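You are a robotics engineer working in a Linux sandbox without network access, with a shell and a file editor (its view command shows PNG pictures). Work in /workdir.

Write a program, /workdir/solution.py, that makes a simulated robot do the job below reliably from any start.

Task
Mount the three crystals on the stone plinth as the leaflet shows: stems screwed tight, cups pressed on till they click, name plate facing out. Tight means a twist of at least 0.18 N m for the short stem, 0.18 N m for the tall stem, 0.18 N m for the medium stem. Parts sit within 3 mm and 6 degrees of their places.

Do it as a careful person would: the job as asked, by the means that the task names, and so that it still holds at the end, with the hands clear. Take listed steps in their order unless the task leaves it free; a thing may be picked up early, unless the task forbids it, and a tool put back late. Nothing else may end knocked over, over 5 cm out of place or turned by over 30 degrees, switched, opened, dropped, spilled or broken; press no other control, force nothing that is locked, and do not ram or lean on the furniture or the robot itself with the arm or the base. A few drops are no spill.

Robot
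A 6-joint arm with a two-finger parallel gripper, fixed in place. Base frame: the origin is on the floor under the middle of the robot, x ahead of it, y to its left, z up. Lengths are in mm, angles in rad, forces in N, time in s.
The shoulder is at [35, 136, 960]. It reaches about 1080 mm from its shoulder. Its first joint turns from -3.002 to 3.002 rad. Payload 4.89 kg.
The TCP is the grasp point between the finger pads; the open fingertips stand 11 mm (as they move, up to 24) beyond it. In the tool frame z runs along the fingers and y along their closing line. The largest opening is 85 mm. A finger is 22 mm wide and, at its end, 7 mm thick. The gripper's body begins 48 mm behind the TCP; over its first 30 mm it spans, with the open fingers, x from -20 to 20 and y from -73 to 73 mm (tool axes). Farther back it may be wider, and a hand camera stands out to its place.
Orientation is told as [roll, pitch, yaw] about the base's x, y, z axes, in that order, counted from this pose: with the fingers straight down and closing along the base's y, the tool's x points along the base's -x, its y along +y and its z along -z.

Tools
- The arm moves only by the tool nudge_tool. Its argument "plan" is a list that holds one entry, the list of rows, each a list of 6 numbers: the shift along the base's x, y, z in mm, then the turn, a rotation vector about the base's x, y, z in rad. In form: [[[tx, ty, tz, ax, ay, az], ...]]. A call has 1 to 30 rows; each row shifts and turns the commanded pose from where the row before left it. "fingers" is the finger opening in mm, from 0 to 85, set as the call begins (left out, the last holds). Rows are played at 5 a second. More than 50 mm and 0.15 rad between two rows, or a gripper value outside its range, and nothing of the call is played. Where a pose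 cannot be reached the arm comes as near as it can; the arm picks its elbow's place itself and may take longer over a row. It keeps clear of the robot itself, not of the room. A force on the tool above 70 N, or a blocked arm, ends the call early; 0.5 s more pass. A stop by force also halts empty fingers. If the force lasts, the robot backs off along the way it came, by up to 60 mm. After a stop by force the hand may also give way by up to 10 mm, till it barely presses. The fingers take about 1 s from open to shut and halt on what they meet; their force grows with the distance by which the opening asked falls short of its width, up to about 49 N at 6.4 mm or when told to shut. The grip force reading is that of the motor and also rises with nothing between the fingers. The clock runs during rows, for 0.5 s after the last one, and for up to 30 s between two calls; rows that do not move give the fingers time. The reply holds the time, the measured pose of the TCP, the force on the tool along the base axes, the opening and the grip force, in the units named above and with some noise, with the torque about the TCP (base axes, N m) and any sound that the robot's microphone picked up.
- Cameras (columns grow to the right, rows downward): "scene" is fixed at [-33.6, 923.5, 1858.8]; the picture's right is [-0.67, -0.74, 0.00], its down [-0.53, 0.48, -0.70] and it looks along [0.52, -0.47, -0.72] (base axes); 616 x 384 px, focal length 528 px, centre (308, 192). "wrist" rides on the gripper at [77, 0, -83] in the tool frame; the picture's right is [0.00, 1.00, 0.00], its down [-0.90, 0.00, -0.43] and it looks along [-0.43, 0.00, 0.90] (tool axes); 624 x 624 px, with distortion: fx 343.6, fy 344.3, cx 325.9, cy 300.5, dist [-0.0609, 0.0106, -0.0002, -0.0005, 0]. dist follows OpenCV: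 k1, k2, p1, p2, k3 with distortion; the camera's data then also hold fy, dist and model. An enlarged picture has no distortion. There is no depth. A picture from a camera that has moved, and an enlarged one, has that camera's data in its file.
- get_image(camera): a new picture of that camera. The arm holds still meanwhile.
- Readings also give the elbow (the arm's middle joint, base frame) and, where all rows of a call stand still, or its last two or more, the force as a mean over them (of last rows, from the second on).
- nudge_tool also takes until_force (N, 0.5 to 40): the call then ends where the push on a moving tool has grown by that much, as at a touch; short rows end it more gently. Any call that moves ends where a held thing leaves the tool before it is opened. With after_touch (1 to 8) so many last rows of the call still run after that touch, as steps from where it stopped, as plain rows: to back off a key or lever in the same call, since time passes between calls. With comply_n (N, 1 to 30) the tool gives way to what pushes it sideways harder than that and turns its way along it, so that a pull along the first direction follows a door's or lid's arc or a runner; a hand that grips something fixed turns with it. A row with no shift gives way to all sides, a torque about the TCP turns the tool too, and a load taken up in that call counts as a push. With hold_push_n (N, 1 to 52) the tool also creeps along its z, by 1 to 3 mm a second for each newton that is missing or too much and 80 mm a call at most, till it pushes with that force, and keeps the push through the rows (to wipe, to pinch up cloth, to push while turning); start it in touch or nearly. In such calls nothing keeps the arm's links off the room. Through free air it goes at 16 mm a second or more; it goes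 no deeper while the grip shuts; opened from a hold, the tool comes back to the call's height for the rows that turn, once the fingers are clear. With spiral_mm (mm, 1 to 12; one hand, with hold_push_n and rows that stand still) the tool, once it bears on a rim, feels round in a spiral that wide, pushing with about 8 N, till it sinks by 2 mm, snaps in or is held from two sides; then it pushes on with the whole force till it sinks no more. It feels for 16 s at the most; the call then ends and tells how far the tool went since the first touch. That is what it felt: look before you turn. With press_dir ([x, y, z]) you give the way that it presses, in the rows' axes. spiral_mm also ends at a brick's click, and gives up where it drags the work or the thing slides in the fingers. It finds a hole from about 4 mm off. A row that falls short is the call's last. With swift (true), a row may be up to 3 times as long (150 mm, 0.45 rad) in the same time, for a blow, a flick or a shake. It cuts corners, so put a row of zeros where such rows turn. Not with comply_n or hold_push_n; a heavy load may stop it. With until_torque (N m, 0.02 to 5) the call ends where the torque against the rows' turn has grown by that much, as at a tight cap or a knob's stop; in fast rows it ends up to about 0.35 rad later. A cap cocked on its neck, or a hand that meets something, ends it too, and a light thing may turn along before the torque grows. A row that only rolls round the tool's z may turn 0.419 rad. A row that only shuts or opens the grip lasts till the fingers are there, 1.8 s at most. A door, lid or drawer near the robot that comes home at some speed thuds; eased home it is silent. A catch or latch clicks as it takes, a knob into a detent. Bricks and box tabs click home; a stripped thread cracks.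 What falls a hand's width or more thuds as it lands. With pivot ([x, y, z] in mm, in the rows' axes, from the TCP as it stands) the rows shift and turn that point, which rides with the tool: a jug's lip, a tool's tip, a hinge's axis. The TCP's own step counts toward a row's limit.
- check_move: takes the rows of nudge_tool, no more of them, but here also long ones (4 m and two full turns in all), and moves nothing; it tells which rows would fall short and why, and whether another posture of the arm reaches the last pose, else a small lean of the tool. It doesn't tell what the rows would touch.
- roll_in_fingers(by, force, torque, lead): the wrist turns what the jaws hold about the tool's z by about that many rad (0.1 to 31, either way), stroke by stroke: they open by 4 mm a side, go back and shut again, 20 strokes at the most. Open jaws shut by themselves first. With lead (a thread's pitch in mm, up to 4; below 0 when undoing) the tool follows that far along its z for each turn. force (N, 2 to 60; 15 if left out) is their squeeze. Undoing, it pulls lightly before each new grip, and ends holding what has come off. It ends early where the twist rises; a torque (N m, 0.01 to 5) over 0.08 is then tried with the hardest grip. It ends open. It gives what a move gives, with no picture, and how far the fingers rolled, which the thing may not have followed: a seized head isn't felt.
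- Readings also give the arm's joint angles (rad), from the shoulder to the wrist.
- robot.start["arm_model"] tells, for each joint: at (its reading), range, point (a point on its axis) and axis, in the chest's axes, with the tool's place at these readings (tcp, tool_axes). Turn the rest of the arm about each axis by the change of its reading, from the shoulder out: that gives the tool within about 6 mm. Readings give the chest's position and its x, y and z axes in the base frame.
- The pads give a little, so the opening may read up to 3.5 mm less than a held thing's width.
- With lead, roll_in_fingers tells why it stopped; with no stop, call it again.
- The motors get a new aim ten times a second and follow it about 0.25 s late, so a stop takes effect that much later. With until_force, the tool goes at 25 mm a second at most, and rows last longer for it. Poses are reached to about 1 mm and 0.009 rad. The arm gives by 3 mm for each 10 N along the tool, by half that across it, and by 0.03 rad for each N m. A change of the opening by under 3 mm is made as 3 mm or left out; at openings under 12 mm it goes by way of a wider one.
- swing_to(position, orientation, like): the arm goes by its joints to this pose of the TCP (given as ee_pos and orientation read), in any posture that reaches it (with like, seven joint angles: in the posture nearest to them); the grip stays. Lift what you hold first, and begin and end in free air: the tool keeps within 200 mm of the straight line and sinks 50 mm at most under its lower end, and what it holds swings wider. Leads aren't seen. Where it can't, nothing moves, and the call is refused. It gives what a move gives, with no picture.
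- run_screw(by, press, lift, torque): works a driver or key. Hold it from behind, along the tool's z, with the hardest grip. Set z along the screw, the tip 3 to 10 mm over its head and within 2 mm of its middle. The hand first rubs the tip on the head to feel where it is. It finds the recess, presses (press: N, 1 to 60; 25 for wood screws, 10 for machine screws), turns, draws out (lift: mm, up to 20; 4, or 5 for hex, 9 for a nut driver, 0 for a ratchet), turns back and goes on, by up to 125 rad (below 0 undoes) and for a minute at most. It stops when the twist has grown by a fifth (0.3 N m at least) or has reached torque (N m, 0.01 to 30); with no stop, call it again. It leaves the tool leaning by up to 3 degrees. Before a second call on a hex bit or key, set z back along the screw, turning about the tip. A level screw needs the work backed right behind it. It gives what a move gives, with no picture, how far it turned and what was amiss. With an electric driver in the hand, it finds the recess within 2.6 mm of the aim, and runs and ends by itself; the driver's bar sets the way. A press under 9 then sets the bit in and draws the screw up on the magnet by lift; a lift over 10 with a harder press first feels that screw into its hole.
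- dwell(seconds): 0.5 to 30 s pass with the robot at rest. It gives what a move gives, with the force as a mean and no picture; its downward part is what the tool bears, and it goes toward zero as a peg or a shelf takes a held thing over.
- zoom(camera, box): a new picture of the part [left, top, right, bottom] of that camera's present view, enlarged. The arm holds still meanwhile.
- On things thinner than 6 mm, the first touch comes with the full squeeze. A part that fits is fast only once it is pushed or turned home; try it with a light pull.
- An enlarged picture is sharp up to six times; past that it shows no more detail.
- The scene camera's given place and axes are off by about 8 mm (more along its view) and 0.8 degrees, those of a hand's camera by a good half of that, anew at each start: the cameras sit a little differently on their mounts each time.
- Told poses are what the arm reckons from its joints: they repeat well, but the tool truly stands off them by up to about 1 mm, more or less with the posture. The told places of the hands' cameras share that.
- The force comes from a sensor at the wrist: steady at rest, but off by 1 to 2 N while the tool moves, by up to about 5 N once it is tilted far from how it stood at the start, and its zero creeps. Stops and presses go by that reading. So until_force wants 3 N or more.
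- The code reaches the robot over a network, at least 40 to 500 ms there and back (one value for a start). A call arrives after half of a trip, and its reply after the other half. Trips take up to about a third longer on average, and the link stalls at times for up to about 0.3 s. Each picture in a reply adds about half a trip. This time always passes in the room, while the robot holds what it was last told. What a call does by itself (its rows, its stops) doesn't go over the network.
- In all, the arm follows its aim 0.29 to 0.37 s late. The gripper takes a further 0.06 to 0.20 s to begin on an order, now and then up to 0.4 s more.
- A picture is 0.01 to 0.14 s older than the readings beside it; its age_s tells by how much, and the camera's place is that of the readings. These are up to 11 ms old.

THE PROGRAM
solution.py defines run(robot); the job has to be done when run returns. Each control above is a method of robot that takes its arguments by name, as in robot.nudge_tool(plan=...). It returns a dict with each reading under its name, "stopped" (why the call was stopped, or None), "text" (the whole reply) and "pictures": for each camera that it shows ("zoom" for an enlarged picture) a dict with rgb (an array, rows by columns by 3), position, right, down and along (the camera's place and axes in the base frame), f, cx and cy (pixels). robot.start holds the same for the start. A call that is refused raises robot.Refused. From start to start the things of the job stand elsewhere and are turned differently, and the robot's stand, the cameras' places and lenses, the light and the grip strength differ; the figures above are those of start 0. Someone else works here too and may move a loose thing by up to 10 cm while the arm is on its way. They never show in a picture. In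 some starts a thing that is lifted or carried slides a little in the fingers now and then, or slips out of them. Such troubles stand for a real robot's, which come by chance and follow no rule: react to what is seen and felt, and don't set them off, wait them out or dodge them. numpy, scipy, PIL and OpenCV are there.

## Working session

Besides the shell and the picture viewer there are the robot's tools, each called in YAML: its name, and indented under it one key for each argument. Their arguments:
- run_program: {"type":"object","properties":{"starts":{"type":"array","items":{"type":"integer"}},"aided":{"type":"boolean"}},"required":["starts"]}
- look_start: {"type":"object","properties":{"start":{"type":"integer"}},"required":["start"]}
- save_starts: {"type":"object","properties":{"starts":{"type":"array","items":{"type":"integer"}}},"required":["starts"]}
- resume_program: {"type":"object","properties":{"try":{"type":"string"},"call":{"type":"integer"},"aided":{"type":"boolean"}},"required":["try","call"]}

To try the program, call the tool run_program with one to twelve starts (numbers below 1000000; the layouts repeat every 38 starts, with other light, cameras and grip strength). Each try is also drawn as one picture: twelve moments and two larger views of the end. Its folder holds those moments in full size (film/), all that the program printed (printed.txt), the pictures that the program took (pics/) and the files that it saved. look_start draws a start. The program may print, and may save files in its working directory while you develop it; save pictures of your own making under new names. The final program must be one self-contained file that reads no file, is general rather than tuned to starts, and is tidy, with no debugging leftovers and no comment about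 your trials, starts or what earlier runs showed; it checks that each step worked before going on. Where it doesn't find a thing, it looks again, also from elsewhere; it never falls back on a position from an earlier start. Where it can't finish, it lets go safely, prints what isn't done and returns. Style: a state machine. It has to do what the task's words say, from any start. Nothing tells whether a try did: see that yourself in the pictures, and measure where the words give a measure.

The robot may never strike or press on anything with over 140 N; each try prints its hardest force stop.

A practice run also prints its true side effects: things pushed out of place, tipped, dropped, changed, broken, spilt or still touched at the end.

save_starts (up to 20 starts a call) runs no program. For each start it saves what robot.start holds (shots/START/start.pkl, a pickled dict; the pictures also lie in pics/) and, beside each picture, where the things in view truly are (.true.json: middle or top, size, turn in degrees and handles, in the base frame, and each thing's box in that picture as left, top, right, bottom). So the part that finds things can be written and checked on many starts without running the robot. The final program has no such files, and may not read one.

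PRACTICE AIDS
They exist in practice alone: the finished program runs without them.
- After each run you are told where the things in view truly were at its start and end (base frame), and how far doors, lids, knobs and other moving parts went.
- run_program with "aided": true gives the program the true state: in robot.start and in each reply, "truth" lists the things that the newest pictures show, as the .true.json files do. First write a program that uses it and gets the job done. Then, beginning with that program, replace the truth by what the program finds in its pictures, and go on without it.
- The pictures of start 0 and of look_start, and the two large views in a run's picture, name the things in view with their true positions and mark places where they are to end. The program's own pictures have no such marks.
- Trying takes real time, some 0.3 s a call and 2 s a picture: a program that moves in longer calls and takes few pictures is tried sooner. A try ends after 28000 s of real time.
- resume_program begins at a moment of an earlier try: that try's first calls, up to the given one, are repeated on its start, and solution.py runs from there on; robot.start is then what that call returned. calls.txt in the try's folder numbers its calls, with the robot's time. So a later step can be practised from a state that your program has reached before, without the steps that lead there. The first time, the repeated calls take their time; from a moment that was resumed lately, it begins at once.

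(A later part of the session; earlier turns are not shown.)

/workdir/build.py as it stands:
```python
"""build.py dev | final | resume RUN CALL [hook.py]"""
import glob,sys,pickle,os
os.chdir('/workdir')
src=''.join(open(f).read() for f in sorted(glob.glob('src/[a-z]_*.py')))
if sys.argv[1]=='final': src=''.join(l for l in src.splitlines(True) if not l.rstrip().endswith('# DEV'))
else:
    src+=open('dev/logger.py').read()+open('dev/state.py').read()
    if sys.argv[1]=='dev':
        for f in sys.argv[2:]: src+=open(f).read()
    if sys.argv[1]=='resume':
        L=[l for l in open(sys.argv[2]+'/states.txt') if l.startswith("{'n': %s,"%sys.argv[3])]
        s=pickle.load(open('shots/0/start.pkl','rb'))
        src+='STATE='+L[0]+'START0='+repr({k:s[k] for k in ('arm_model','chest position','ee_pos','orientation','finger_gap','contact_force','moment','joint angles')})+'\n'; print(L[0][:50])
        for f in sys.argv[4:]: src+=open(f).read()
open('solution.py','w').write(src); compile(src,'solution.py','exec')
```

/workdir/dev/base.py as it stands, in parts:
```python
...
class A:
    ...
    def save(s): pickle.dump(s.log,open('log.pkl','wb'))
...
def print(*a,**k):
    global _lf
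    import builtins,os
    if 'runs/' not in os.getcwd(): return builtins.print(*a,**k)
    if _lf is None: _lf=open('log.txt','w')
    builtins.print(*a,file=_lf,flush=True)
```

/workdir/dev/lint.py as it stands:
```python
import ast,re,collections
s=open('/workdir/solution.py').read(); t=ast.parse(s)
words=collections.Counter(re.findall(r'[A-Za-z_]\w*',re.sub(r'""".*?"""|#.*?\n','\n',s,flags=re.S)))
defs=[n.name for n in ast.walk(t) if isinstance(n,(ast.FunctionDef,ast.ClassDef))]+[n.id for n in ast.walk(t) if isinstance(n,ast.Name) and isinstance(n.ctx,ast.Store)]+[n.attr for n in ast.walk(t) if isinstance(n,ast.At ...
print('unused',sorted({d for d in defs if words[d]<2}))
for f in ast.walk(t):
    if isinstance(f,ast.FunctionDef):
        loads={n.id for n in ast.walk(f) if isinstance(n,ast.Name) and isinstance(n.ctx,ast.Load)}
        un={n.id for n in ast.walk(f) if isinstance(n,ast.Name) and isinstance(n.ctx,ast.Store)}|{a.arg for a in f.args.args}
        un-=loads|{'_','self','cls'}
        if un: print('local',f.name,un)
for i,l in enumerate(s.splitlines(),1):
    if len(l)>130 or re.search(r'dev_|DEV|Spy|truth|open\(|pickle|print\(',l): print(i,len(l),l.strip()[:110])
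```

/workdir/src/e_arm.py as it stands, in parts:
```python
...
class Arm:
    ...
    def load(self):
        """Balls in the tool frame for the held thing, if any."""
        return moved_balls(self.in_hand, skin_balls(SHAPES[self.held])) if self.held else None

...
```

```bash
cd /workdir && grep -n -i "70 N\|force on the tool\|limit" runs/064_start1022/log.txt | cut -c1-330 | head; n=$(grep -n -i "70 N\|force on the tool\|limit" runs/064_start1022/log.txt | head -1 | cut -d: -f1); sed -n "$((n-9)),$((n+4))p" runs/064_start1022/log.txt | cut -c1-175; sed -n '/def push_home/,/def free_swing/p' src/h_fitter.py | cut -c1-150
```

```text
493:#352 t789 fingers<_slipped<lift 3 fingers=0.0| [510.0,-452.5,833.8] [-0.002,0.004,-1.543] F[-2.1,3.5,15.5] M[0.10,0.07,0.01] g7.5/48 stops so far: 1, the hardest at 70 N; stopped in row 1: the force on the tool passed its limit at 70 N (the readings are from after the stop)
502:#355 t794 travel<carry 11 | [636.9,-527.4,856.3] [0.003,-0.021,-1.566] F[0.1,-0.4,-1.4] M[0.08,0.04,0.03] g7.5/49 stops so far: 1, the hardest at 70 N
506:#357 t796 hover<set_down 2 | [636.9,-527.5,856.5] [0.003,-0.021,-1.566] F[0.1,-0.3,-1.4] M[0.06,0.04,0.03] g7.5/49 stops so far: 1, the hardest at 70 N
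507:#358 t797 settle<hover<set_down 2 | [637.2,-527.5,856.9] [0.004,-0.021,-1.575] F[0.1,-0.9,-1.6] M[0.13,0.04,0.02] g7.5/49 stops so far: 1, the hardest at 70 N
508:#359 t798 settle<hover<set_down 2 | [636.4,-526.2,856.6] [0.004,-0.021,-1.575] F[0.5,-1.0,-1.6] M[0.16,0.10,0.04] g7.5/49 stops so far: 1, the hardest at 70 N
509:#360 t803 lower<set_down 22 until_force=4.0| [636.1,-526.9,833.9] [0.004,-0.017,-1.574] F[1.2,-1.0,-1.7] M[0.14,0.19,0.03] g7.5/49 stops so far: 1, the hardest at 70 N; stopped in row 19: touch
511:#361 t804 fingers<let_go<set_down 1 fingers=20.5| [636.2,-527.0,834.1] [0.003,-0.019,-1.574] F[0.8,-0.8,-0.7] M[0.11,0.12,0.04] g20.1/0 stops so far: 1, the hardest at 70 N
512:#362 t806 let_go<set_down 6 | [636.2,-525.7,878.8] [0.003,-0.019,-1.574] F[0.4,-0.9,0.4] M[0.13,0.08,0.01] g20.1/0 stops so far: 1, the hardest at 70 N
514:#363 t808 fingers<travel<look_round 1 fingers=85.0| [636.2,-525.8,878.8] [0.003,-0.019,-1.574] F[0.5,-0.7,0.4] M[0.10,0.12,0.01] g84.7/0 stops so far: 1, the hardest at 70 N
515:#364 t810 travel<look_round<inspect 7 | [686.8,-510.6,919.6] [-0.377,-0.344,-1.325] F[0.4,-0.9,0.6] M[0.14,0.04,-0.04] g84.7/0 stops so far: 1, the hardest at 70 N
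#345 t780 settle<take<grasp 2 | [509.5,-452.9,853.5] [-0.002,0.004,-1.543] F[0.4,-0.4,-0.3] M[0.07,0.08,0.02] g40.8/0 
#346 pic83 take<grasp
LAST LOOK medium stem 0.2 0.77 
#347 t784 take<grasp 10 until_force=9.0| [509.7,-452.3,808.5] [-0.002,0.003,-1.541] F[0.3,-0.4,-0.7] M[0.08,0.09,0.02] g40.8/0 
#348 t785 fingers<take<grasp 1 fingers=0.0| [509.7,-452.2,808.6] [-0.004,0.002,-1.541] F[0.5,-0.4,-0.5] M[0.07,0.12,0.02] g24.5/49 
#349 t786 fingers<take<grasp 1 fingers=0.0| [509.7,-452.2,808.6] [-0.004,0.002,-1.541] F[0.6,-0.4,-0.3] M[0.07,0.12,0.03] g24.5/50 
#350 pic84 picture_hold<take<grasp
HOLD medium stem stay 0.76 0.5 slid 0.77 1.9 held:  seen: 
#351 t788 lift<grasp 5 until_force=16.0| [510.1,-452.9,832.2] [-0.002,0.002,-1.541] F[0.6,-0.8,0.0] M[0.11,0.05,0.02] g13.6/34 stopped in row 5: the held thing left the tool
#352 t789 fingers<_slipped<lift 3 fingers=0.0| [510.0,-452.5,833.8] [-0.002,0.004,-1.543] F[-2.1,3.5,15.5] M[0.10,0.07,0.01] g7.5/48 stops so far: 1, the hardest at 70 N; stop
Setback: the medium stem slid in the fingers.
== recover medium stem (call 352, cpu 90, real 767)
#353 pic85 picture_hold<check_hold<recover
HOLD medium stem stay 0.12 0.9 slid 0.51 17.6 held:  seen: 
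    def push_home(self):
        """Pushes down in small steps, and eases off again. Tells whether it clicked or stood a firm push."""
        arm = self.arm
        top, loose, home = arm.tool.p[2], arm.force[2], clicked(arm.heard)
        while not home and top - arm.tool.p[2] < 5 and top - arm.aim.p[2] < 40:
            arm.play([arm.aim.shifted(-1.5 * Z)], rest=2)
            home = clicked(arm.heard) or arm.force[2] - loose > FIRM
            print("PUSH", round(top - arm.tool.p[2], 1), round(arm.force[2] - loose, 1), arm.heard)  # DEV
        arm.play([arm.aim.shifted((arm.tool.p - arm.aim.p) * Z)])
        return home

    def press(self):
        """Presses the held cup onto its pin and lets go. Tells whether it clicked before it slid in the grip."""
        arm, name = self.arm, self.arm.held
        home = self.push_home() and clicked(arm.heard)
        self.let_go(arm.gap + 16)
        cup = self.scene.poses[name]
        self.scene.place(name, Pose(self.scene.seats(name)[0].p, turn_onto(cup.axis, Z) @ cup.R))
        return home

    def press_with_tips(self, move):
        """Presses a cup that sits on its pin with the fingertips. Tells whether it went home."""
        arm, tool = self.arm, move.goal @ move.grip.hand
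        over = tool.shifted(2 * HOVER * Z)
        arm.travel(over, move.opening)
        arm.settle(over)
        arm.heard = ""
        arm.straight(arm.aim.shifted(-(2 * HOVER + 5) * Z), stride=2.0, until_force=5.0)
        print("TIPS", (arm.tool.p - tool.p).round(1))  # DEV
        home = -2.5 < arm.tool.p[2] - tool.p[2] < 8 and self.push_home()
        arm.straight(over, stride=9.0)
        return home

    def free_swing(self, centre, sense):
```

```bash
cd /workdir && python build.py final && python dev/lint.py && cp solution.py dev/final_065.py && rm -rf dev/src_065 && cp -r src dev/src_065 && grep -c "DEV" solution.py; diff dev/final_057.py solution.py | grep -c '^[<>]'; awk '{ if (length($0)>m) m=length($0) } END {print m}' solution.py
```

```text
unused ['__matmul__']
local colour_from {'eye'}
local outline {'eye'}
2612 45 print(f"Setback: {trouble}.")
2689 38 print(f"Mounted: {name}.")
2850 96 print(f"Not done: {', '.join(undone)}." if undone else "The crystal stand is complete.")
0
32
127
```

run_program:
  starts: [1049,1050,1051,1052,1053,1054,1055,1056,1057,1058]

```text
start 1049: the program ran to its end; ended at 1805 s after 836 calls; force stops 0; side effects: none; picture: runs/065_start1049/film.png
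truly, at the start (base frame, mm): stone plinth middle [794.0, -84.0, 764.0], turned 90.0 degrees; step plate middle [579.0, -76.0, 761.0], turned -70.0 degrees; name plate middle [825.0, -366.0, 765.0], turned -81.0 degrees; rose quartz ball middle [545.0, -245.0, 764.0], turned 29.0 degrees; amethyst point middle [809.0, -258.0, 751.0], turned 26.0 degrees; selenite tower middle [573.0, -322.0, 774.0], turned -29.0 degrees; short stem middle [850.0, 233.0, 753.0], turned -45.0 degrees; claw cup middle [602.0, 141.0, 767.0], turned -113.0 degrees; tall stem middle [680.0, -76.0, 753.0], turned -94.0 degrees; deep cup middle [753.0, 264.0, 756.0], turned 90.0 degrees; medium stem middle [641.0, 315.0, 753.0], turned -167.0 degrees; wide cup middle [687.0, 24.0, 750.0], turned -79.0 degrees; peg board middle [661.0, 148.0, 749.0], turned -90.0 degrees; blue lead middle [605.0, 440.0, 743.0]; blue plug middle [698.0, 404.0, 746.0], turned -90.0 degrees
truly, at the end (base frame, mm): stone plinth middle [794.0, -84.0, 764.0], turned 89.0 degrees; step plate middle [779.0, -84.0, 776.0], turned -91.0 degrees; name plate middle [830.0, -84.0, 789.0], turned 89.0 degrees; rose quartz ball middle [779.0, -164.0, 864.0], turned 43.0 degrees; amethyst point middle [780.0, -84.0, 931.0], turned 29.0 degrees; selenite tower middle [781.0, -4.0, 897.0], turned -45.0 degrees; short stem middle [779.0, -164.0, 806.0], turned 95.0 degrees; tall stem middle [780.0, -84.0, 833.0], turned -36.0 degrees; deep cup middle [780.0, -84.0, 895.0], turned 61.0 degrees; medium stem middle [781.0, -4.0, 818.0], turned 129.0 degrees; wide cup middle [781.0, -4.0, 860.0], turned -106.0 degrees; peg board middle [661.0, 148.0, 749.0], turned -90.0 degrees; blue lead middle [605.0, 440.0, 743.0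]; blue plug middle [698.0, 404.0, 746.0], turned -90.0 degrees
Setback: the step plate slid in the fingers.
Mounted: step plate.
Mounted: short stem.
Setback: the tall stem left the fingers.
Mounted: tall stem.
Mounted: medium stem.
Mounted: claw cup.
Mounted: deep cup.
Mounted: wide cup.
Mounted: rose quartz ball.
Mounted: amethyst point.
Setback: the arm was held up on its way (None).
Setback: the arm was held up on its way (None).
Mounted: selenite tower.
Mounted: name plate.
The crystal stand is complete.

start 1050: the program ran to its end; ended at 1503 s after 773 calls; force stops 0; side effects: none; picture: runs/065_start1050/film.png
truly, at the start (base frame, mm): stone plinth middle [764.0, 228.0, 764.0], turned -92.0 degrees; step plate middle [648.0, 182.0, 761.0], turned -81.0 degrees; name plate middle [793.0, -35.0, 765.0], turned -84.0 degrees; rose quartz ball middle [711.0, -109.0, 774.0], turned 55.0 degrees; amethyst point middle [529.0, 74.0, 778.0], turned 30.0 degrees; selenite tower middle [524.0, -99.0, 774.0], turned -117.0 degrees; short stem middle [661.0, 393.0, 753.0], turned -96.0 degrees; claw cup middle [713.0, 645.0, 757.0], turned 17.0 degrees; tall stem middle [579.0, 495.0, 754.0], turned -166.0 degrees; deep cup middle [883.0, 263.0, 756.0], turned -70.0 degrees; medium stem middle [593.0, 406.0, 753.0], turned -110.0 degrees; wide cup middle [734.0, 444.0, 760.0], turned 165.0 degrees; plate rest middle [648.0, 182.0, 749.0], turned -81.0 degrees; crystal board middle [718.0, -42.0, 749.0], turned -84.0 degrees
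truly, at the end (base frame, mm): stone plinth middle [765.0, 228.0, 764.0], turned -92.0 degrees; step plate middle [779.0, 227.0, 776.0], turned -92.0 degrees; name plate middle [728.0, 229.0, 789.0], turned -92.0 degrees; rose quartz ball middle [782.0, 307.0, 864.0], turned 99.0 degrees; amethyst point middle [778.0, 227.0, 931.0], turned 27.0 degrees; selenite tower middle [775.0, 147.0, 897.0], turned -78.0 degrees; short stem middle [782.0, 307.0, 806.0], turned 3.0 degrees; claw cup middle [782.0, 307.0, 841.0], turned -15.0 degrees; tall stem middle [779.0, 227.0, 833.0], turned 78.0 degrees; deep cup middle [779.0, 227.0, 895.0], turned -98.0 degrees; medium stem middle [775.0, 147.0, 818.0], turned 169.0 degrees; wide cup middle [775.0, 147.0, 860.0], turned 130.0 degrees; plate rest middle [648.0, 182.0, 749.0], turned -81.0 degrees; crystal board middle [718.0, -42.0, 749.0], turned -84.0 degrees
Mounted: step plate.
Setback: the short stem is no longer where it was.
Setback: the short stem is not where it was.
Mounted: short stem.
Mounted: tall stem.
Setback: the medium stem slid in the fingers.
Mounted: medium stem.
Setback: the claw cup is not fast yet.
Mounted: claw cup.
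Mounted: deep cup.
Mounted: wide cup.
Mounted: rose quartz ball.
Mounted: amethyst point.
Mounted: selenite tower.
Mounted: name plate.
The crystal stand is complete.

start 1051: the program ran to its end; ended at 1448 s after 718 calls; force stops 0; side effects: none; picture: runs/065_start1051/film.png
truly, at the start (base frame, mm): stone plinth middle [728.0, -305.0, 764.0], turned -109.0 degrees; step plate middle [575.0, -363.0, 761.0], turned -84.0 degrees; name plate middle [713.0, -604.0, 765.0], turned -78.0 degrees; rose quartz ball middle [468.0, -362.0, 764.0], turned 70.0 degrees; amethyst point middle [493.0, -256.0, 778.0], turned -43.0 degrees; selenite tower middle [819.0, -514.0, 774.0], turned -61.0 degrees; short stem middle [589.0, -196.0, 753.0], turned 164.0 degrees; claw cup middle [488.0, -63.0, 757.0], turned 96.0 degrees; tall stem middle [818.0, -127.0, 753.0], turned -132.0 degrees; deep cup middle [905.0, -65.0, 756.0], turned 87.0 degrees; medium stem middle [522.0, -148.0, 753.0], turned 170.0 degrees; wide cup middle [663.0, 76.0, 750.0], turned 124.0 degrees; plate rest middle [575.0, -363.0, 749.0], turned -84.0 degrees; peg board middle [640.0, -65.0, 749.0], turned -90.0 degrees
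truly, at the end (base frame, mm): stone plinth middle [728.0, -305.0, 764.0], turned -108.0 degrees; step plate middle [742.0, -309.0, 776.0], turned -108.0 degrees; name plate middle [693.0, -294.0, 789.0], turned -109.0 degrees; rose quartz ball middle [766.0, -233.0, 864.0], turned 96.0 degrees; amethyst point middle [741.0, -309.0, 931.0], turned -33.0 degrees; selenite tower middle [716.0, -385.0, 897.0], turned -64.0 degrees; short stem middle [766.0, -233.0, 806.0], turned 167.0 degrees; claw cup middle [766.0, -233.0, 841.0], turned 72.0 degrees; tall stem middle [741.0, -309.0, 833.0], turned 105.0 degrees; deep cup middle [741.0, -309.0, 895.0], turned 74.0 degrees; medium stem middle [716.0, -385.0, 818.0], turned 157.0 degrees; wide cup middle [716.0, -385.0, 860.0], turned 77.0 degrees; plate rest middle [575.0, -363.0, 749.0], turned -84.0 degrees; peg board middle [640.0, -65.0, 749.0], turned -90.0 degrees
Mounted: step plate.
Mounted: short stem.
Mounted: tall stem.
Mounted: medium stem.
Setback: the claw cup is no longer where it was.
Setback: the claw cup is not where it was.
Mounted: claw cup.
Mounted: deep cup.
Mounted: wide cup.
Mounted: rose quartz ball.
Mounted: amethyst point.
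Mounted: selenite tower.
Mounted: name plate.
The crystal stand is complete.

start 1052: the program ran to its end; ended at 1735 s after 762 calls; force stops 0; side effects: none; picture: runs/065_start1052/film.png
truly, at the start (base frame, mm): stone plinth middle [730.0, 203.0, 764.0], turned -69.0 degrees; step plate middle [583.0, 198.0, 761.0], turned -89.0 degrees; name plate middle [792.0, -39.0, 765.0], turned -89.0 degrees; rose quartz ball middle [492.0, 290.0, 764.0], turned 142.0 degrees; amethyst point middle [730.0, -86.0, 788.0], turned -17.0 degrees; selenite tower middle [559.0, 11.0, 774.0], turned -40.0 degrees; short stem middle [709.0, 379.0, 753.0], turned -82.0 degrees; claw cup middle [852.0, 526.0, 757.0], turned -9.0 degrees; tall stem middle [673.0, 620.0, 753.0], turned 12.0 degrees; deep cup middle [816.0, 614.0, 756.0], turned -3.0 degrees; medium stem middle [849.0, 422.0, 753.0], turned -7.0 degrees; wide cup middle [513.0, 438.0, 750.0], turned -35.0 degrees; plate rest middle [583.0, 198.0, 749.0], turned -89.0 degrees; peg board middle [690.0, 485.0, 749.0], turned -90.0 degrees; crystal board middle [717.0, -40.0, 749.0], turned -89.0 degrees
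truly, at the end (base frame, mm): stone plinth middle [727.0, 203.0, 764.0], turned -67.0 degrees; step plate middle [740.0, 208.0, 776.0], turned -68.0 degrees; name plate middle [694.0, 189.0, 789.0], turned -68.0 degrees; rose quartz ball middle [709.0, 282.0, 864.0], turned 135.0 degrees; amethyst point middle [740.0, 208.0, 931.0], turned 7.0 degrees; selenite tower middle [771.0, 135.0, 897.0], turned -26.0 degrees; short stem middle [709.0, 282.0, 806.0], turned -58.0 degrees; claw cup middle [709.0, 282.0, 841.0], turned -37.0 degrees; tall stem middle [740.0, 208.0, 833.0], turned 132.0 degrees; deep cup middle [740.0, 208.0, 895.0], turned -28.0 degrees; medium stem middle [771.0, 134.0, 818.0], turned 102.0 degrees; wide cup middle [771.0, 134.0, 860.0], turned -58.0 degrees; plate rest middle [583.0, 198.0, 749.0], turned -89.0 degrees; peg board middle [690.0, 485.0, 749.0], turned -90.0 degrees; crystal board middle [717.0, -40.0, 749.0], turned -89.0 degrees
Mounted: step plate.
Mounted: short stem.
Mounted: tall stem.
Mounted: medium stem.
Mounted: claw cup.
Mounted: deep cup.
Mounted: wide cup.
Mounted: rose quartz ball.
Mounted: amethyst point.
Mounted: selenite tower.
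Mounted: name plate.
The crystal stand is complete.

start 1053: the program ran to its end; ended at 1519 s after 785 calls; force stops 0; side effects: none; picture: runs/065_start1053/film.png
truly, at the start (base frame, mm): stone plinth middle [539.0, -469.0, 764.0], turned -148.0 degrees; step plate middle [417.0, -365.0, 761.0], turned -128.0 degrees; name plate middle [450.0, -711.0, 765.0], turned -128.0 degrees; rose quartz ball middle [256.0, -526.0, 764.0], turned 49.0 degrees; amethyst point middle [172.0, -706.0, 778.0], turned 91.0 degrees; selenite tower middle [353.0, -678.0, 784.0], turned -172.0 degrees; short stem middle [868.0, -307.0, 753.0], turned 38.0 degrees; claw cup middle [794.0, -214.0, 757.0], turned -87.0 degrees; tall stem middle [721.0, -134.0, 753.0], turned 95.0 degrees; deep cup middle [691.0, -366.0, 766.0], turned -29.0 degrees; medium stem middle [561.0, -250.0, 753.0], turned 126.0 degrees; wide cup middle [603.0, -177.0, 750.0], turned 169.0 degrees
truly, at the end (base frame, mm): stone plinth middle [540.0, -471.0, 764.0], turned -149.0 degrees; step plate middle [548.0, -483.0, 776.0], turned -148.0 degrees; name plate middle [521.0, -440.0, 789.0], turned -148.0 degrees; rose quartz ball middle [616.0, -441.0, 864.0], turned 80.0 degrees; amethyst point middle [547.0, -482.0, 931.0], turned 137.0 degrees; selenite tower middle [479.0, -525.0, 897.0], turned -158.0 degrees; short stem middle [616.0, -441.0, 806.0], turned 22.0 degrees; claw cup middle [616.0, -441.0, 841.0], turned -87.0 degrees; tall stem middle [547.0, -483.0, 833.0], turned -120.0 degrees; deep cup middle [547.0, -483.0, 895.0], turned -52.0 degrees; medium stem middle [479.0, -524.0, 818.0], turned 138.0 degrees; wide cup middle [479.0, -524.0, 860.0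], turned 156.0 degrees
Mounted: step plate.
Mounted: short stem.
Mounted: tall stem.
Mounted: medium stem.
Setback: the claw cup is no longer where it was.
Setback: the claw cup is not where it was.
Mounted: claw cup.
Mounted: deep cup.
Mounted: wide cup.
Mounted: rose quartz ball.
Mounted: amethyst point.
Mounted: selenite tower.
Mounted: name plate.
The crystal stand is complete.

start 1054: the program ran to its end; ended at 1334 s after 655 calls; force stops 0; side effects: none; picture: runs/065_start1054/film.png
truly, at the start (base frame, mm): stone plinth middle [664.0, -24.0, 764.0], turned -101.0 degrees; step plate middle [545.0, -45.0, 761.0], turned -90.0 degrees; name plate middle [750.0, -269.0, 765.0], turned -56.0 degrees; rose quartz ball middle [502.0, -412.0, 764.0], turned -50.0 degrees; amethyst point middle [524.0, -193.0, 778.0], turned -13.0 degrees; selenite tower middle [458.0, -102.0, 774.0], turned 121.0 degrees; short stem middle [503.0, 240.0, 753.0], turned 28.0 degrees; claw cup middle [453.0, 77.0, 757.0], turned -113.0 degrees; tall stem middle [886.0, 90.0, 753.0], turned -136.0 degrees; deep cup middle [874.0, 284.0, 756.0], turned -77.0 degrees; medium stem middle [671.0, 197.0, 763.0], turned -125.0 degrees; wide cup middle [836.0, 221.0, 750.0], turned 65.0 degrees; plate rest middle [545.0, -45.0, 749.0], turned -90.0 degrees; peg board middle [640.0, 235.0, 749.0], turned -90.0 degrees
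truly, at the end (base frame, mm): stone plinth middle [664.0, -24.0, 764.0], turned -101.0 degrees; step plate middle [677.0, -26.0, 776.0], turned -101.0 degrees; name plate middle [628.0, -17.0, 789.0], turned -101.0 degrees; rose quartz ball middle [692.0, 53.0, 864.0], turned 0.0 degrees; amethyst point middle [678.0, -27.0, 931.0], turned 34.0 degrees; selenite tower middle [664.0, -105.0, 897.0], turned 127.0 degrees; short stem middle [692.0, 53.0, 806.0], turned -138.0 degrees; claw cup middle [692.0, 53.0, 841.0], turned -100.0 degrees; tall stem middle [678.0, -26.0, 833.0], turned 168.0 degrees; deep cup middle [678.0, -26.0, 895.0], turned -106.0 degrees; medium stem middle [663.0, -105.0, 818.0], turned 67.0 degrees; wide cup middle [663.0, -105.0, 860.0], turned 30.0 degrees; plate rest middle [545.0, -45.0, 749.0], turned -90.0 degrees; peg board middle [640.0, 235.0, 749.0], turned -90.0 degrees
Mounted: step plate.
Mounted: short stem.
Mounted: tall stem.
Mounted: medium stem.
Mounted: claw cup.
Mounted: deep cup.
Mounted: wide cup.
Mounted: rose quartz ball.
Mounted: amethyst point.
Mounted: selenite tower.
Mounted: name plate.
The crystal stand is complete.

start 1055: the program ran to its end; ended at 1508 s after 747 calls; force stops 0; side effects: none; picture: runs/065_start1055/film.png
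truly, at the start (base frame, mm): stone plinth middle [750.0, 252.0, 764.0], turned -62.0 degrees; step plate middle [593.0, 272.0, 761.0], turned -88.0 degrees; name plate middle [775.0, 12.0, 765.0], turned -88.0 degrees; rose quartz ball middle [848.0, -6.0, 764.0], turned -155.0 degrees; amethyst point middle [527.0, -4.0, 778.0], turned -66.0 degrees; selenite tower middle [547.0, 54.0, 774.0], turned -146.0 degrees; short stem middle [630.0, 560.0, 763.0], turned 66.0 degrees; claw cup middle [709.0, 455.0, 757.0], turned 141.0 degrees; tall stem middle [555.0, 520.0, 753.0], turned 30.0 degrees; deep cup middle [609.0, 433.0, 756.0], turned 111.0 degrees; medium stem middle [843.0, 555.0, 753.0], turned 67.0 degrees; wide cup middle [763.0, 615.0, 760.0], turned -55.0 degrees; crystal board middle [700.0, 10.0, 749.0], turned -88.0 degrees; plate rest middle [593.0, 272.0, 749.0], turned -88.0 degrees
truly, at the end (base frame, mm): stone plinth middle [750.0, 252.0, 764.0], turned -62.0 degrees; step plate middle [763.0, 259.0, 776.0], turned -62.0 degrees; name plate middle [718.0, 235.0, 789.0], turned -62.0 degrees; rose quartz ball middle [724.0, 329.0, 864.0], turned -111.0 degrees; amethyst point middle [762.0, 258.0, 931.0], turned -47.0 degrees; selenite tower middle [800.0, 188.0, 897.0], turned -133.0 degrees; short stem middle [724.0, 329.0, 806.0], turned -23.0 degrees; claw cup middle [724.0, 329.0, 841.0], turned 133.0 degrees; tall stem middle [762.0, 258.0, 833.0], turned 179.0 degrees; deep cup middle [762.0, 258.0, 895.0], turned 98.0 degrees; medium stem middle [800.0, 188.0, 818.0], turned 117.0 degrees; wide cup middle [800.0, 188.0, 860.0], turned -83.0 degrees; crystal board middle [700.0, 10.0, 749.0], turned -88.0 degrees; plate rest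 middle [593.0, 272.0, 749.0], turned -88.0 degrees
Mounted: step plate.
Mounted: short stem.
Mounted: tall stem.
Mounted: medium stem.
Mounted: claw cup.
Mounted: deep cup.
Mounted: wide cup.
Mounted: rose quartz ball.
Mounted: amethyst point.
Mounted: selenite tower.
Setback: the name plate is no longer where it was.
Mounted: name plate.
The crystal stand is complete.

start 1056: the program ran to its end; ended at 1436 s after 673 calls; force stops 0; side effects: none; picture: runs/065_start1056/film.png
truly, at the start (base frame, mm): stone plinth middle [875.0, 31.0, 764.0], turned -76.0 degrees; step plate middle [689.0, -5.0, 761.0], turned -98.0 degrees; name plate middle [939.0, -238.0, 765.0], turned -92.0 degrees; rose quartz ball middle [649.0, -310.0, 764.0], turned 77.0 degrees; amethyst point middle [598.0, 32.0, 778.0], turned 92.0 degrees; selenite tower middle [701.0, -239.0, 758.0], turned -99.0 degrees; short stem middle [635.0, 152.0, 753.0], turned 88.0 degrees; claw cup middle [799.0, 423.0, 757.0], turned 52.0 degrees; tall stem middle [731.0, 187.0, 758.0], turned -61.0 degrees; deep cup middle [627.0, 259.0, 756.0], turned -59.0 degrees; medium stem middle [647.0, 336.0, 753.0], turned -102.0 degrees; wide cup middle [825.0, 279.0, 760.0], turned -123.0 degrees; plate rest middle [689.0, -5.0, 749.0], turned -98.0 degrees; peg board middle [790.0, 285.0, 749.0], turned -90.0 degrees
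truly, at the end (base frame, mm): stone plinth middle [875.0, 30.0, 764.0], turned -76.0 degrees; step plate middle [889.0, 34.0, 776.0], turned -76.0 degrees; name plate middle [840.0, 21.0, 789.0], turned -76.0 degrees; rose quartz ball middle [869.0, 111.0, 864.0], turned 106.0 degrees; amethyst point middle [889.0, 34.0, 931.0], turned 73.0 degrees; selenite tower middle [908.0, -44.0, 897.0], turned -179.0 degrees; short stem middle [869.0, 111.0, 806.0], turned 180.0 degrees; claw cup middle [869.0, 111.0, 841.0], turned 29.0 degrees; tall stem middle [889.0, 34.0, 833.0], turned 151.0 degrees; deep cup middle [889.0, 34.0, 895.0], turned -76.0 degrees; medium stem middle [908.0, -44.0, 818.0], turned 175.0 degrees; wide cup middle [908.0, -44.0, 860.0], turned -147.0 degrees; plate rest middle [689.0, -5.0, 749.0], turned -98.0 degrees; peg board middle [790.0, 285.0, 749.0], turned -90.0 degrees
Mounted: step plate.
Mounted: short stem.
Mounted: tall stem.
Mounted: medium stem.
Mounted: claw cup.
Mounted: deep cup.
Mounted: wide cup.
Mounted: rose quartz ball.
Mounted: amethyst point.
Mounted: selenite tower.
Mounted: name plate.
The crystal stand is complete.

start 1057: the program ran to its end; ended at 1391 s after 727 calls; force stops 0; side effects: none; picture: runs/065_start1057/film.png
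truly, at the start (base frame, mm): stone plinth middle [861.0, -33.0, 764.0], turned 47.0 degrees; step plate middle [689.0, -32.0, 761.0], turned -90.0 degrees; name plate middle [869.0, -326.0, 765.0], turned -108.0 degrees; rose quartz ball middle [668.0, -384.0, 764.0], turned 25.0 degrees; amethyst point middle [716.0, -263.0, 788.0], turned 117.0 degrees; selenite tower middle [638.0, -217.0, 774.0], turned 102.0 degrees; short stem middle [624.0, 108.0, 753.0], turned 93.0 degrees; claw cup middle [631.0, 201.0, 757.0], turned -74.0 degrees; tall stem middle [947.0, 242.0, 759.0], turned -55.0 degrees; deep cup middle [620.0, -133.0, 756.0], turned 165.0 degrees; medium stem middle [954.0, 177.0, 753.0], turned 13.0 degrees; wide cup middle [833.0, 336.0, 750.0], turned -32.0 degrees; crystal board middle [798.0, -303.0, 749.0], turned -108.0 degrees; plate rest middle [689.0, -32.0, 749.0], turned -90.0 degrees
truly, at the end (base frame, mm): stone plinth middle [861.0, -33.0, 764.0], turned 47.0 degrees; step plate middle [850.0, -23.0, 776.0], turned -133.0 degrees; name plate middle [887.0, -58.0, 789.0], turned 47.0 degrees; rose quartz ball middle [796.0, -82.0, 864.0], turned 56.0 degrees; amethyst point middle [851.0, -23.0, 931.0], turned 122.0 degrees; selenite tower middle [905.0, 35.0, 897.0], turned 121.0 degrees; short stem middle [796.0, -82.0, 806.0], turned 163.0 degrees; claw cup middle [796.0, -82.0, 841.0], turned -148.0 degrees; tall stem middle [850.0, -23.0, 833.0], turned -59.0 degrees; deep cup middle [850.0, -23.0, 895.0], turned -178.0 degrees; medium stem middle [905.0, 35.0, 818.0], turned -140.0 degrees; wide cup middle [905.0, 35.0, 860.0], turned -34.0 degrees; crystal board middle [798.0, -303.0, 749.0], turned -108.0 degrees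; plate rest middle [689.0, -32.0, 749.0], turned -90.0 degrees
Mounted: step plate.
Mounted: short stem.
Setback: the tall stem slid in the fingers.
Mounted: tall stem.
Mounted: medium stem.
Mounted: claw cup.
Mounted: deep cup.
Setback: the wide cup is not where it was.
Mounted: wide cup.
Mounted: rose quartz ball.
Mounted: amethyst point.
Mounted: selenite tower.
Mounted: name plate.
The crystal stand is complete.

start 1058: the program ran to its end; ended at 1734 s after 882 calls; force stops 0; side effects: none; picture: runs/065_start1058/film.png
truly, at the start (base frame, mm): stone plinth middle [750.0, 191.0, 764.0], turned 85.0 degrees; step plate middle [562.0, 266.0, 761.0], turned -111.0 degrees; name plate middle [765.0, -25.0, 765.0], turned -90.0 degrees; rose quartz ball middle [614.0, -168.0, 764.0], turned -126.0 degrees; amethyst point middle [814.0, 19.0, 778.0], turned -92.0 degrees; selenite tower middle [643.0, 106.0, 774.0], turned 123.0 degrees; short stem middle [680.0, 417.0, 753.0], turned 60.0 degrees; claw cup middle [844.0, 522.0, 767.0], turned -70.0 degrees; tall stem middle [877.0, 375.0, 753.0], turned -152.0 degrees; deep cup middle [684.0, 381.0, 756.0], turned 158.0 degrees; medium stem middle [641.0, 602.0, 753.0], turned 161.0 degrees; wide cup middle [611.0, 487.0, 750.0], turned 80.0 degrees
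truly, at the end (base frame, mm): stone plinth middle [750.0, 191.0, 764.0], turned 85.0 degrees; step plate middle [736.0, 192.0, 776.0], turned -95.0 degrees; name plate middle [786.0, 187.0, 789.0], turned 85.0 degrees; rose quartz ball middle [730.0, 112.0, 864.0], turned -100.0 degrees; amethyst point middle [735.0, 192.0, 931.0], turned 175.0 degrees; selenite tower middle [743.0, 271.0, 897.0], turned 120.0 degrees; short stem middle [730.0, 112.0, 806.0], turned 68.0 degrees; tall stem middle [736.0, 192.0, 833.0], turned -47.0 degrees; deep cup middle [736.0, 192.0, 895.0], turned 111.0 degrees; medium stem middle [743.0, 271.0, 818.0], turned 172.0 degrees; wide cup middle [743.0, 271.0, 860.0], turned 88.0 degrees
Mounted: step plate.
Mounted: short stem.
Mounted: tall stem.
Mounted: medium stem.
Setback: the claw cup is not fast yet.
Mounted: claw cup.
Setback: the deep cup is no longer where it was.
Setback: the deep cup is not where it was.
Mounted: deep cup.
Mounted: wide cup.
Mounted: rose quartz ball.
Setback: the amethyst point left the fingers.
Mounted: amethyst point.
Mounted: selenite tower.
Mounted: name plate.
The crystal stand is complete.
```

```bash
cd /workdir && python - <<'E'
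import json,glob
run='/workdir/runs/065_start1049'
calls=[l.split() for l in open(run+'/calls.txt')]
zooms=[c for c in calls if c[3]=='zoom']
files=sorted(glob.glob(run+'/pics/*_zoom.json'),key=lambda f:int(f.split('/')[-1].split('_')[0]))
byc={c[0]:f for c,f in zip(zooms,files)}
out=[]
for c in calls[738:790]:
    if c[0] in byc:
        d=json.load(open(byc[c[0]]))
        out.append(f"\n{c[0]} {[round(v) for v in d['position']]} {[round(v,2) for v in d['along']]}")
    else: out.append(f" {c[0]}:{c[1]}")
print(''.join(out))
E
```

```text
 739:1615.1
740 [742, -15, 1066] [0.21, -0.37, -0.9]
741 [742, -15, 1066] [0.21, -0.37, -0.9] 742:1618.3 743:1619.7 744:1624.1 745:1625.6 746:1627.8 747:1629.8 748:1632.1
749 [803, 45, 1120] [0.12, -0.7, -0.7] 750:1635.6
751 [783, -122, 1157] [0.07, -0.12, -0.99] 752:1638.9
753 [622, -80, 1096] [0.72, -0.29, -0.63] 754:1643.8
755 [648, -216, 964] [-0.19, -0.69, -0.7] 756:1648.1
757 [440, -236, 941] [0.45, -0.62, -0.64] 758:1651.4
759 [556, -357, 1000] [0.01, -0.13, -0.99] 760:1655.0 761:1658.0
762 [531, -258, 899] [0.24, -0.36, -0.9] 763:1661.5 764:1663.3 765:1664.4
766 [531, -258, 854] [0.24, -0.36, -0.9] 767:1667.1 768:1672.6
769 [716, 35, 1018] [0.38, -0.23, -0.9]
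770 [716, 35, 1018] [0.38, -0.23, -0.9] 771:1676.6 772:1678.8
773 [707, 40, 1045] [0.43, -0.25, -0.87]
774 [707, 40, 1045] [0.43, -0.25, -0.87] 775:1682.7
776 [720, 32, 1050] [0.35, -0.21, -0.91]
777 [720, 32, 1050] [0.35, -0.21, -0.91] 778:1686.0 779:1687.3 780:1690.3 781:1691.7 782:1693.8 783:1695.8 784:1698.2
785 [640, 39, 1073] [0.77, -0.31, -0.56] 786:1701.5
787 [798, 63, 1116] [0.2, -0.38, -0.91] 788:1705.2
789 [743, -96, 1104] [0.34, 0.17, -0.92] 790:1710.1
```

```bash
cd /workdir && python - <<'E'
import json,glob
from PIL import Image, ImageDraw
run='/workdir/runs/065_start1049'
calls=[l.split() for l in open(run+'/calls.txt')]
zooms=[c for c in calls if c[3]=='zoom']
files=sorted(glob.glob(run+'/pics/*_zoom.json'),key=lambda f:int(f.split('/')[-1].split('_')[0]))
sel=[(c,f) for c,f in zip(zooms,files) if int(c[0]) in (766,770,774,777,787)]
W=280
sheet=Image.new('RGB',(W*5,W))
for i,(c,f) in enumerate(sel):
    im=Image.open(f.replace('.json','.png')).convert('RGB'); im.thumbnail((W,W))
    ImageDraw.Draw(im).text((3,3),f"{c[0]} {c[1]}s",fill=(0,255,0))
    sheet.paste(im,(W*i,0))
sheet.save('/tmp/sheet.png')
E
```

```text
(no output)
```

View /tmp/sheet.png

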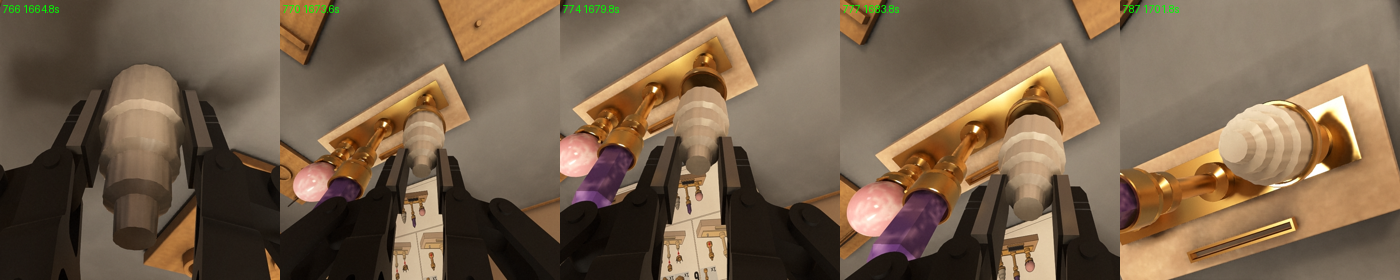

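```bash
cd /workdir && cmp solution.py dev/final_065.py && echo final; grep -h "^TIGHT" runs/06[34]_*/log.txt | awk '{print $2}' | sort -n | tr '\n' ' '; grep -h -i -c "crack" runs/06[34]_*/log.txt | tr '\n' ' '
```

```text
final
0.32 0.33 0.33 0.34 0.34 0.34 0.34 0.34 0.34 0.34 0.34 0.34 0.34 0.35 0.35 0.35 0.36 0.36 0.38 0.38 0.39 0.4 0.41 0.45 0 0 0 0 0 0 0 0 
```

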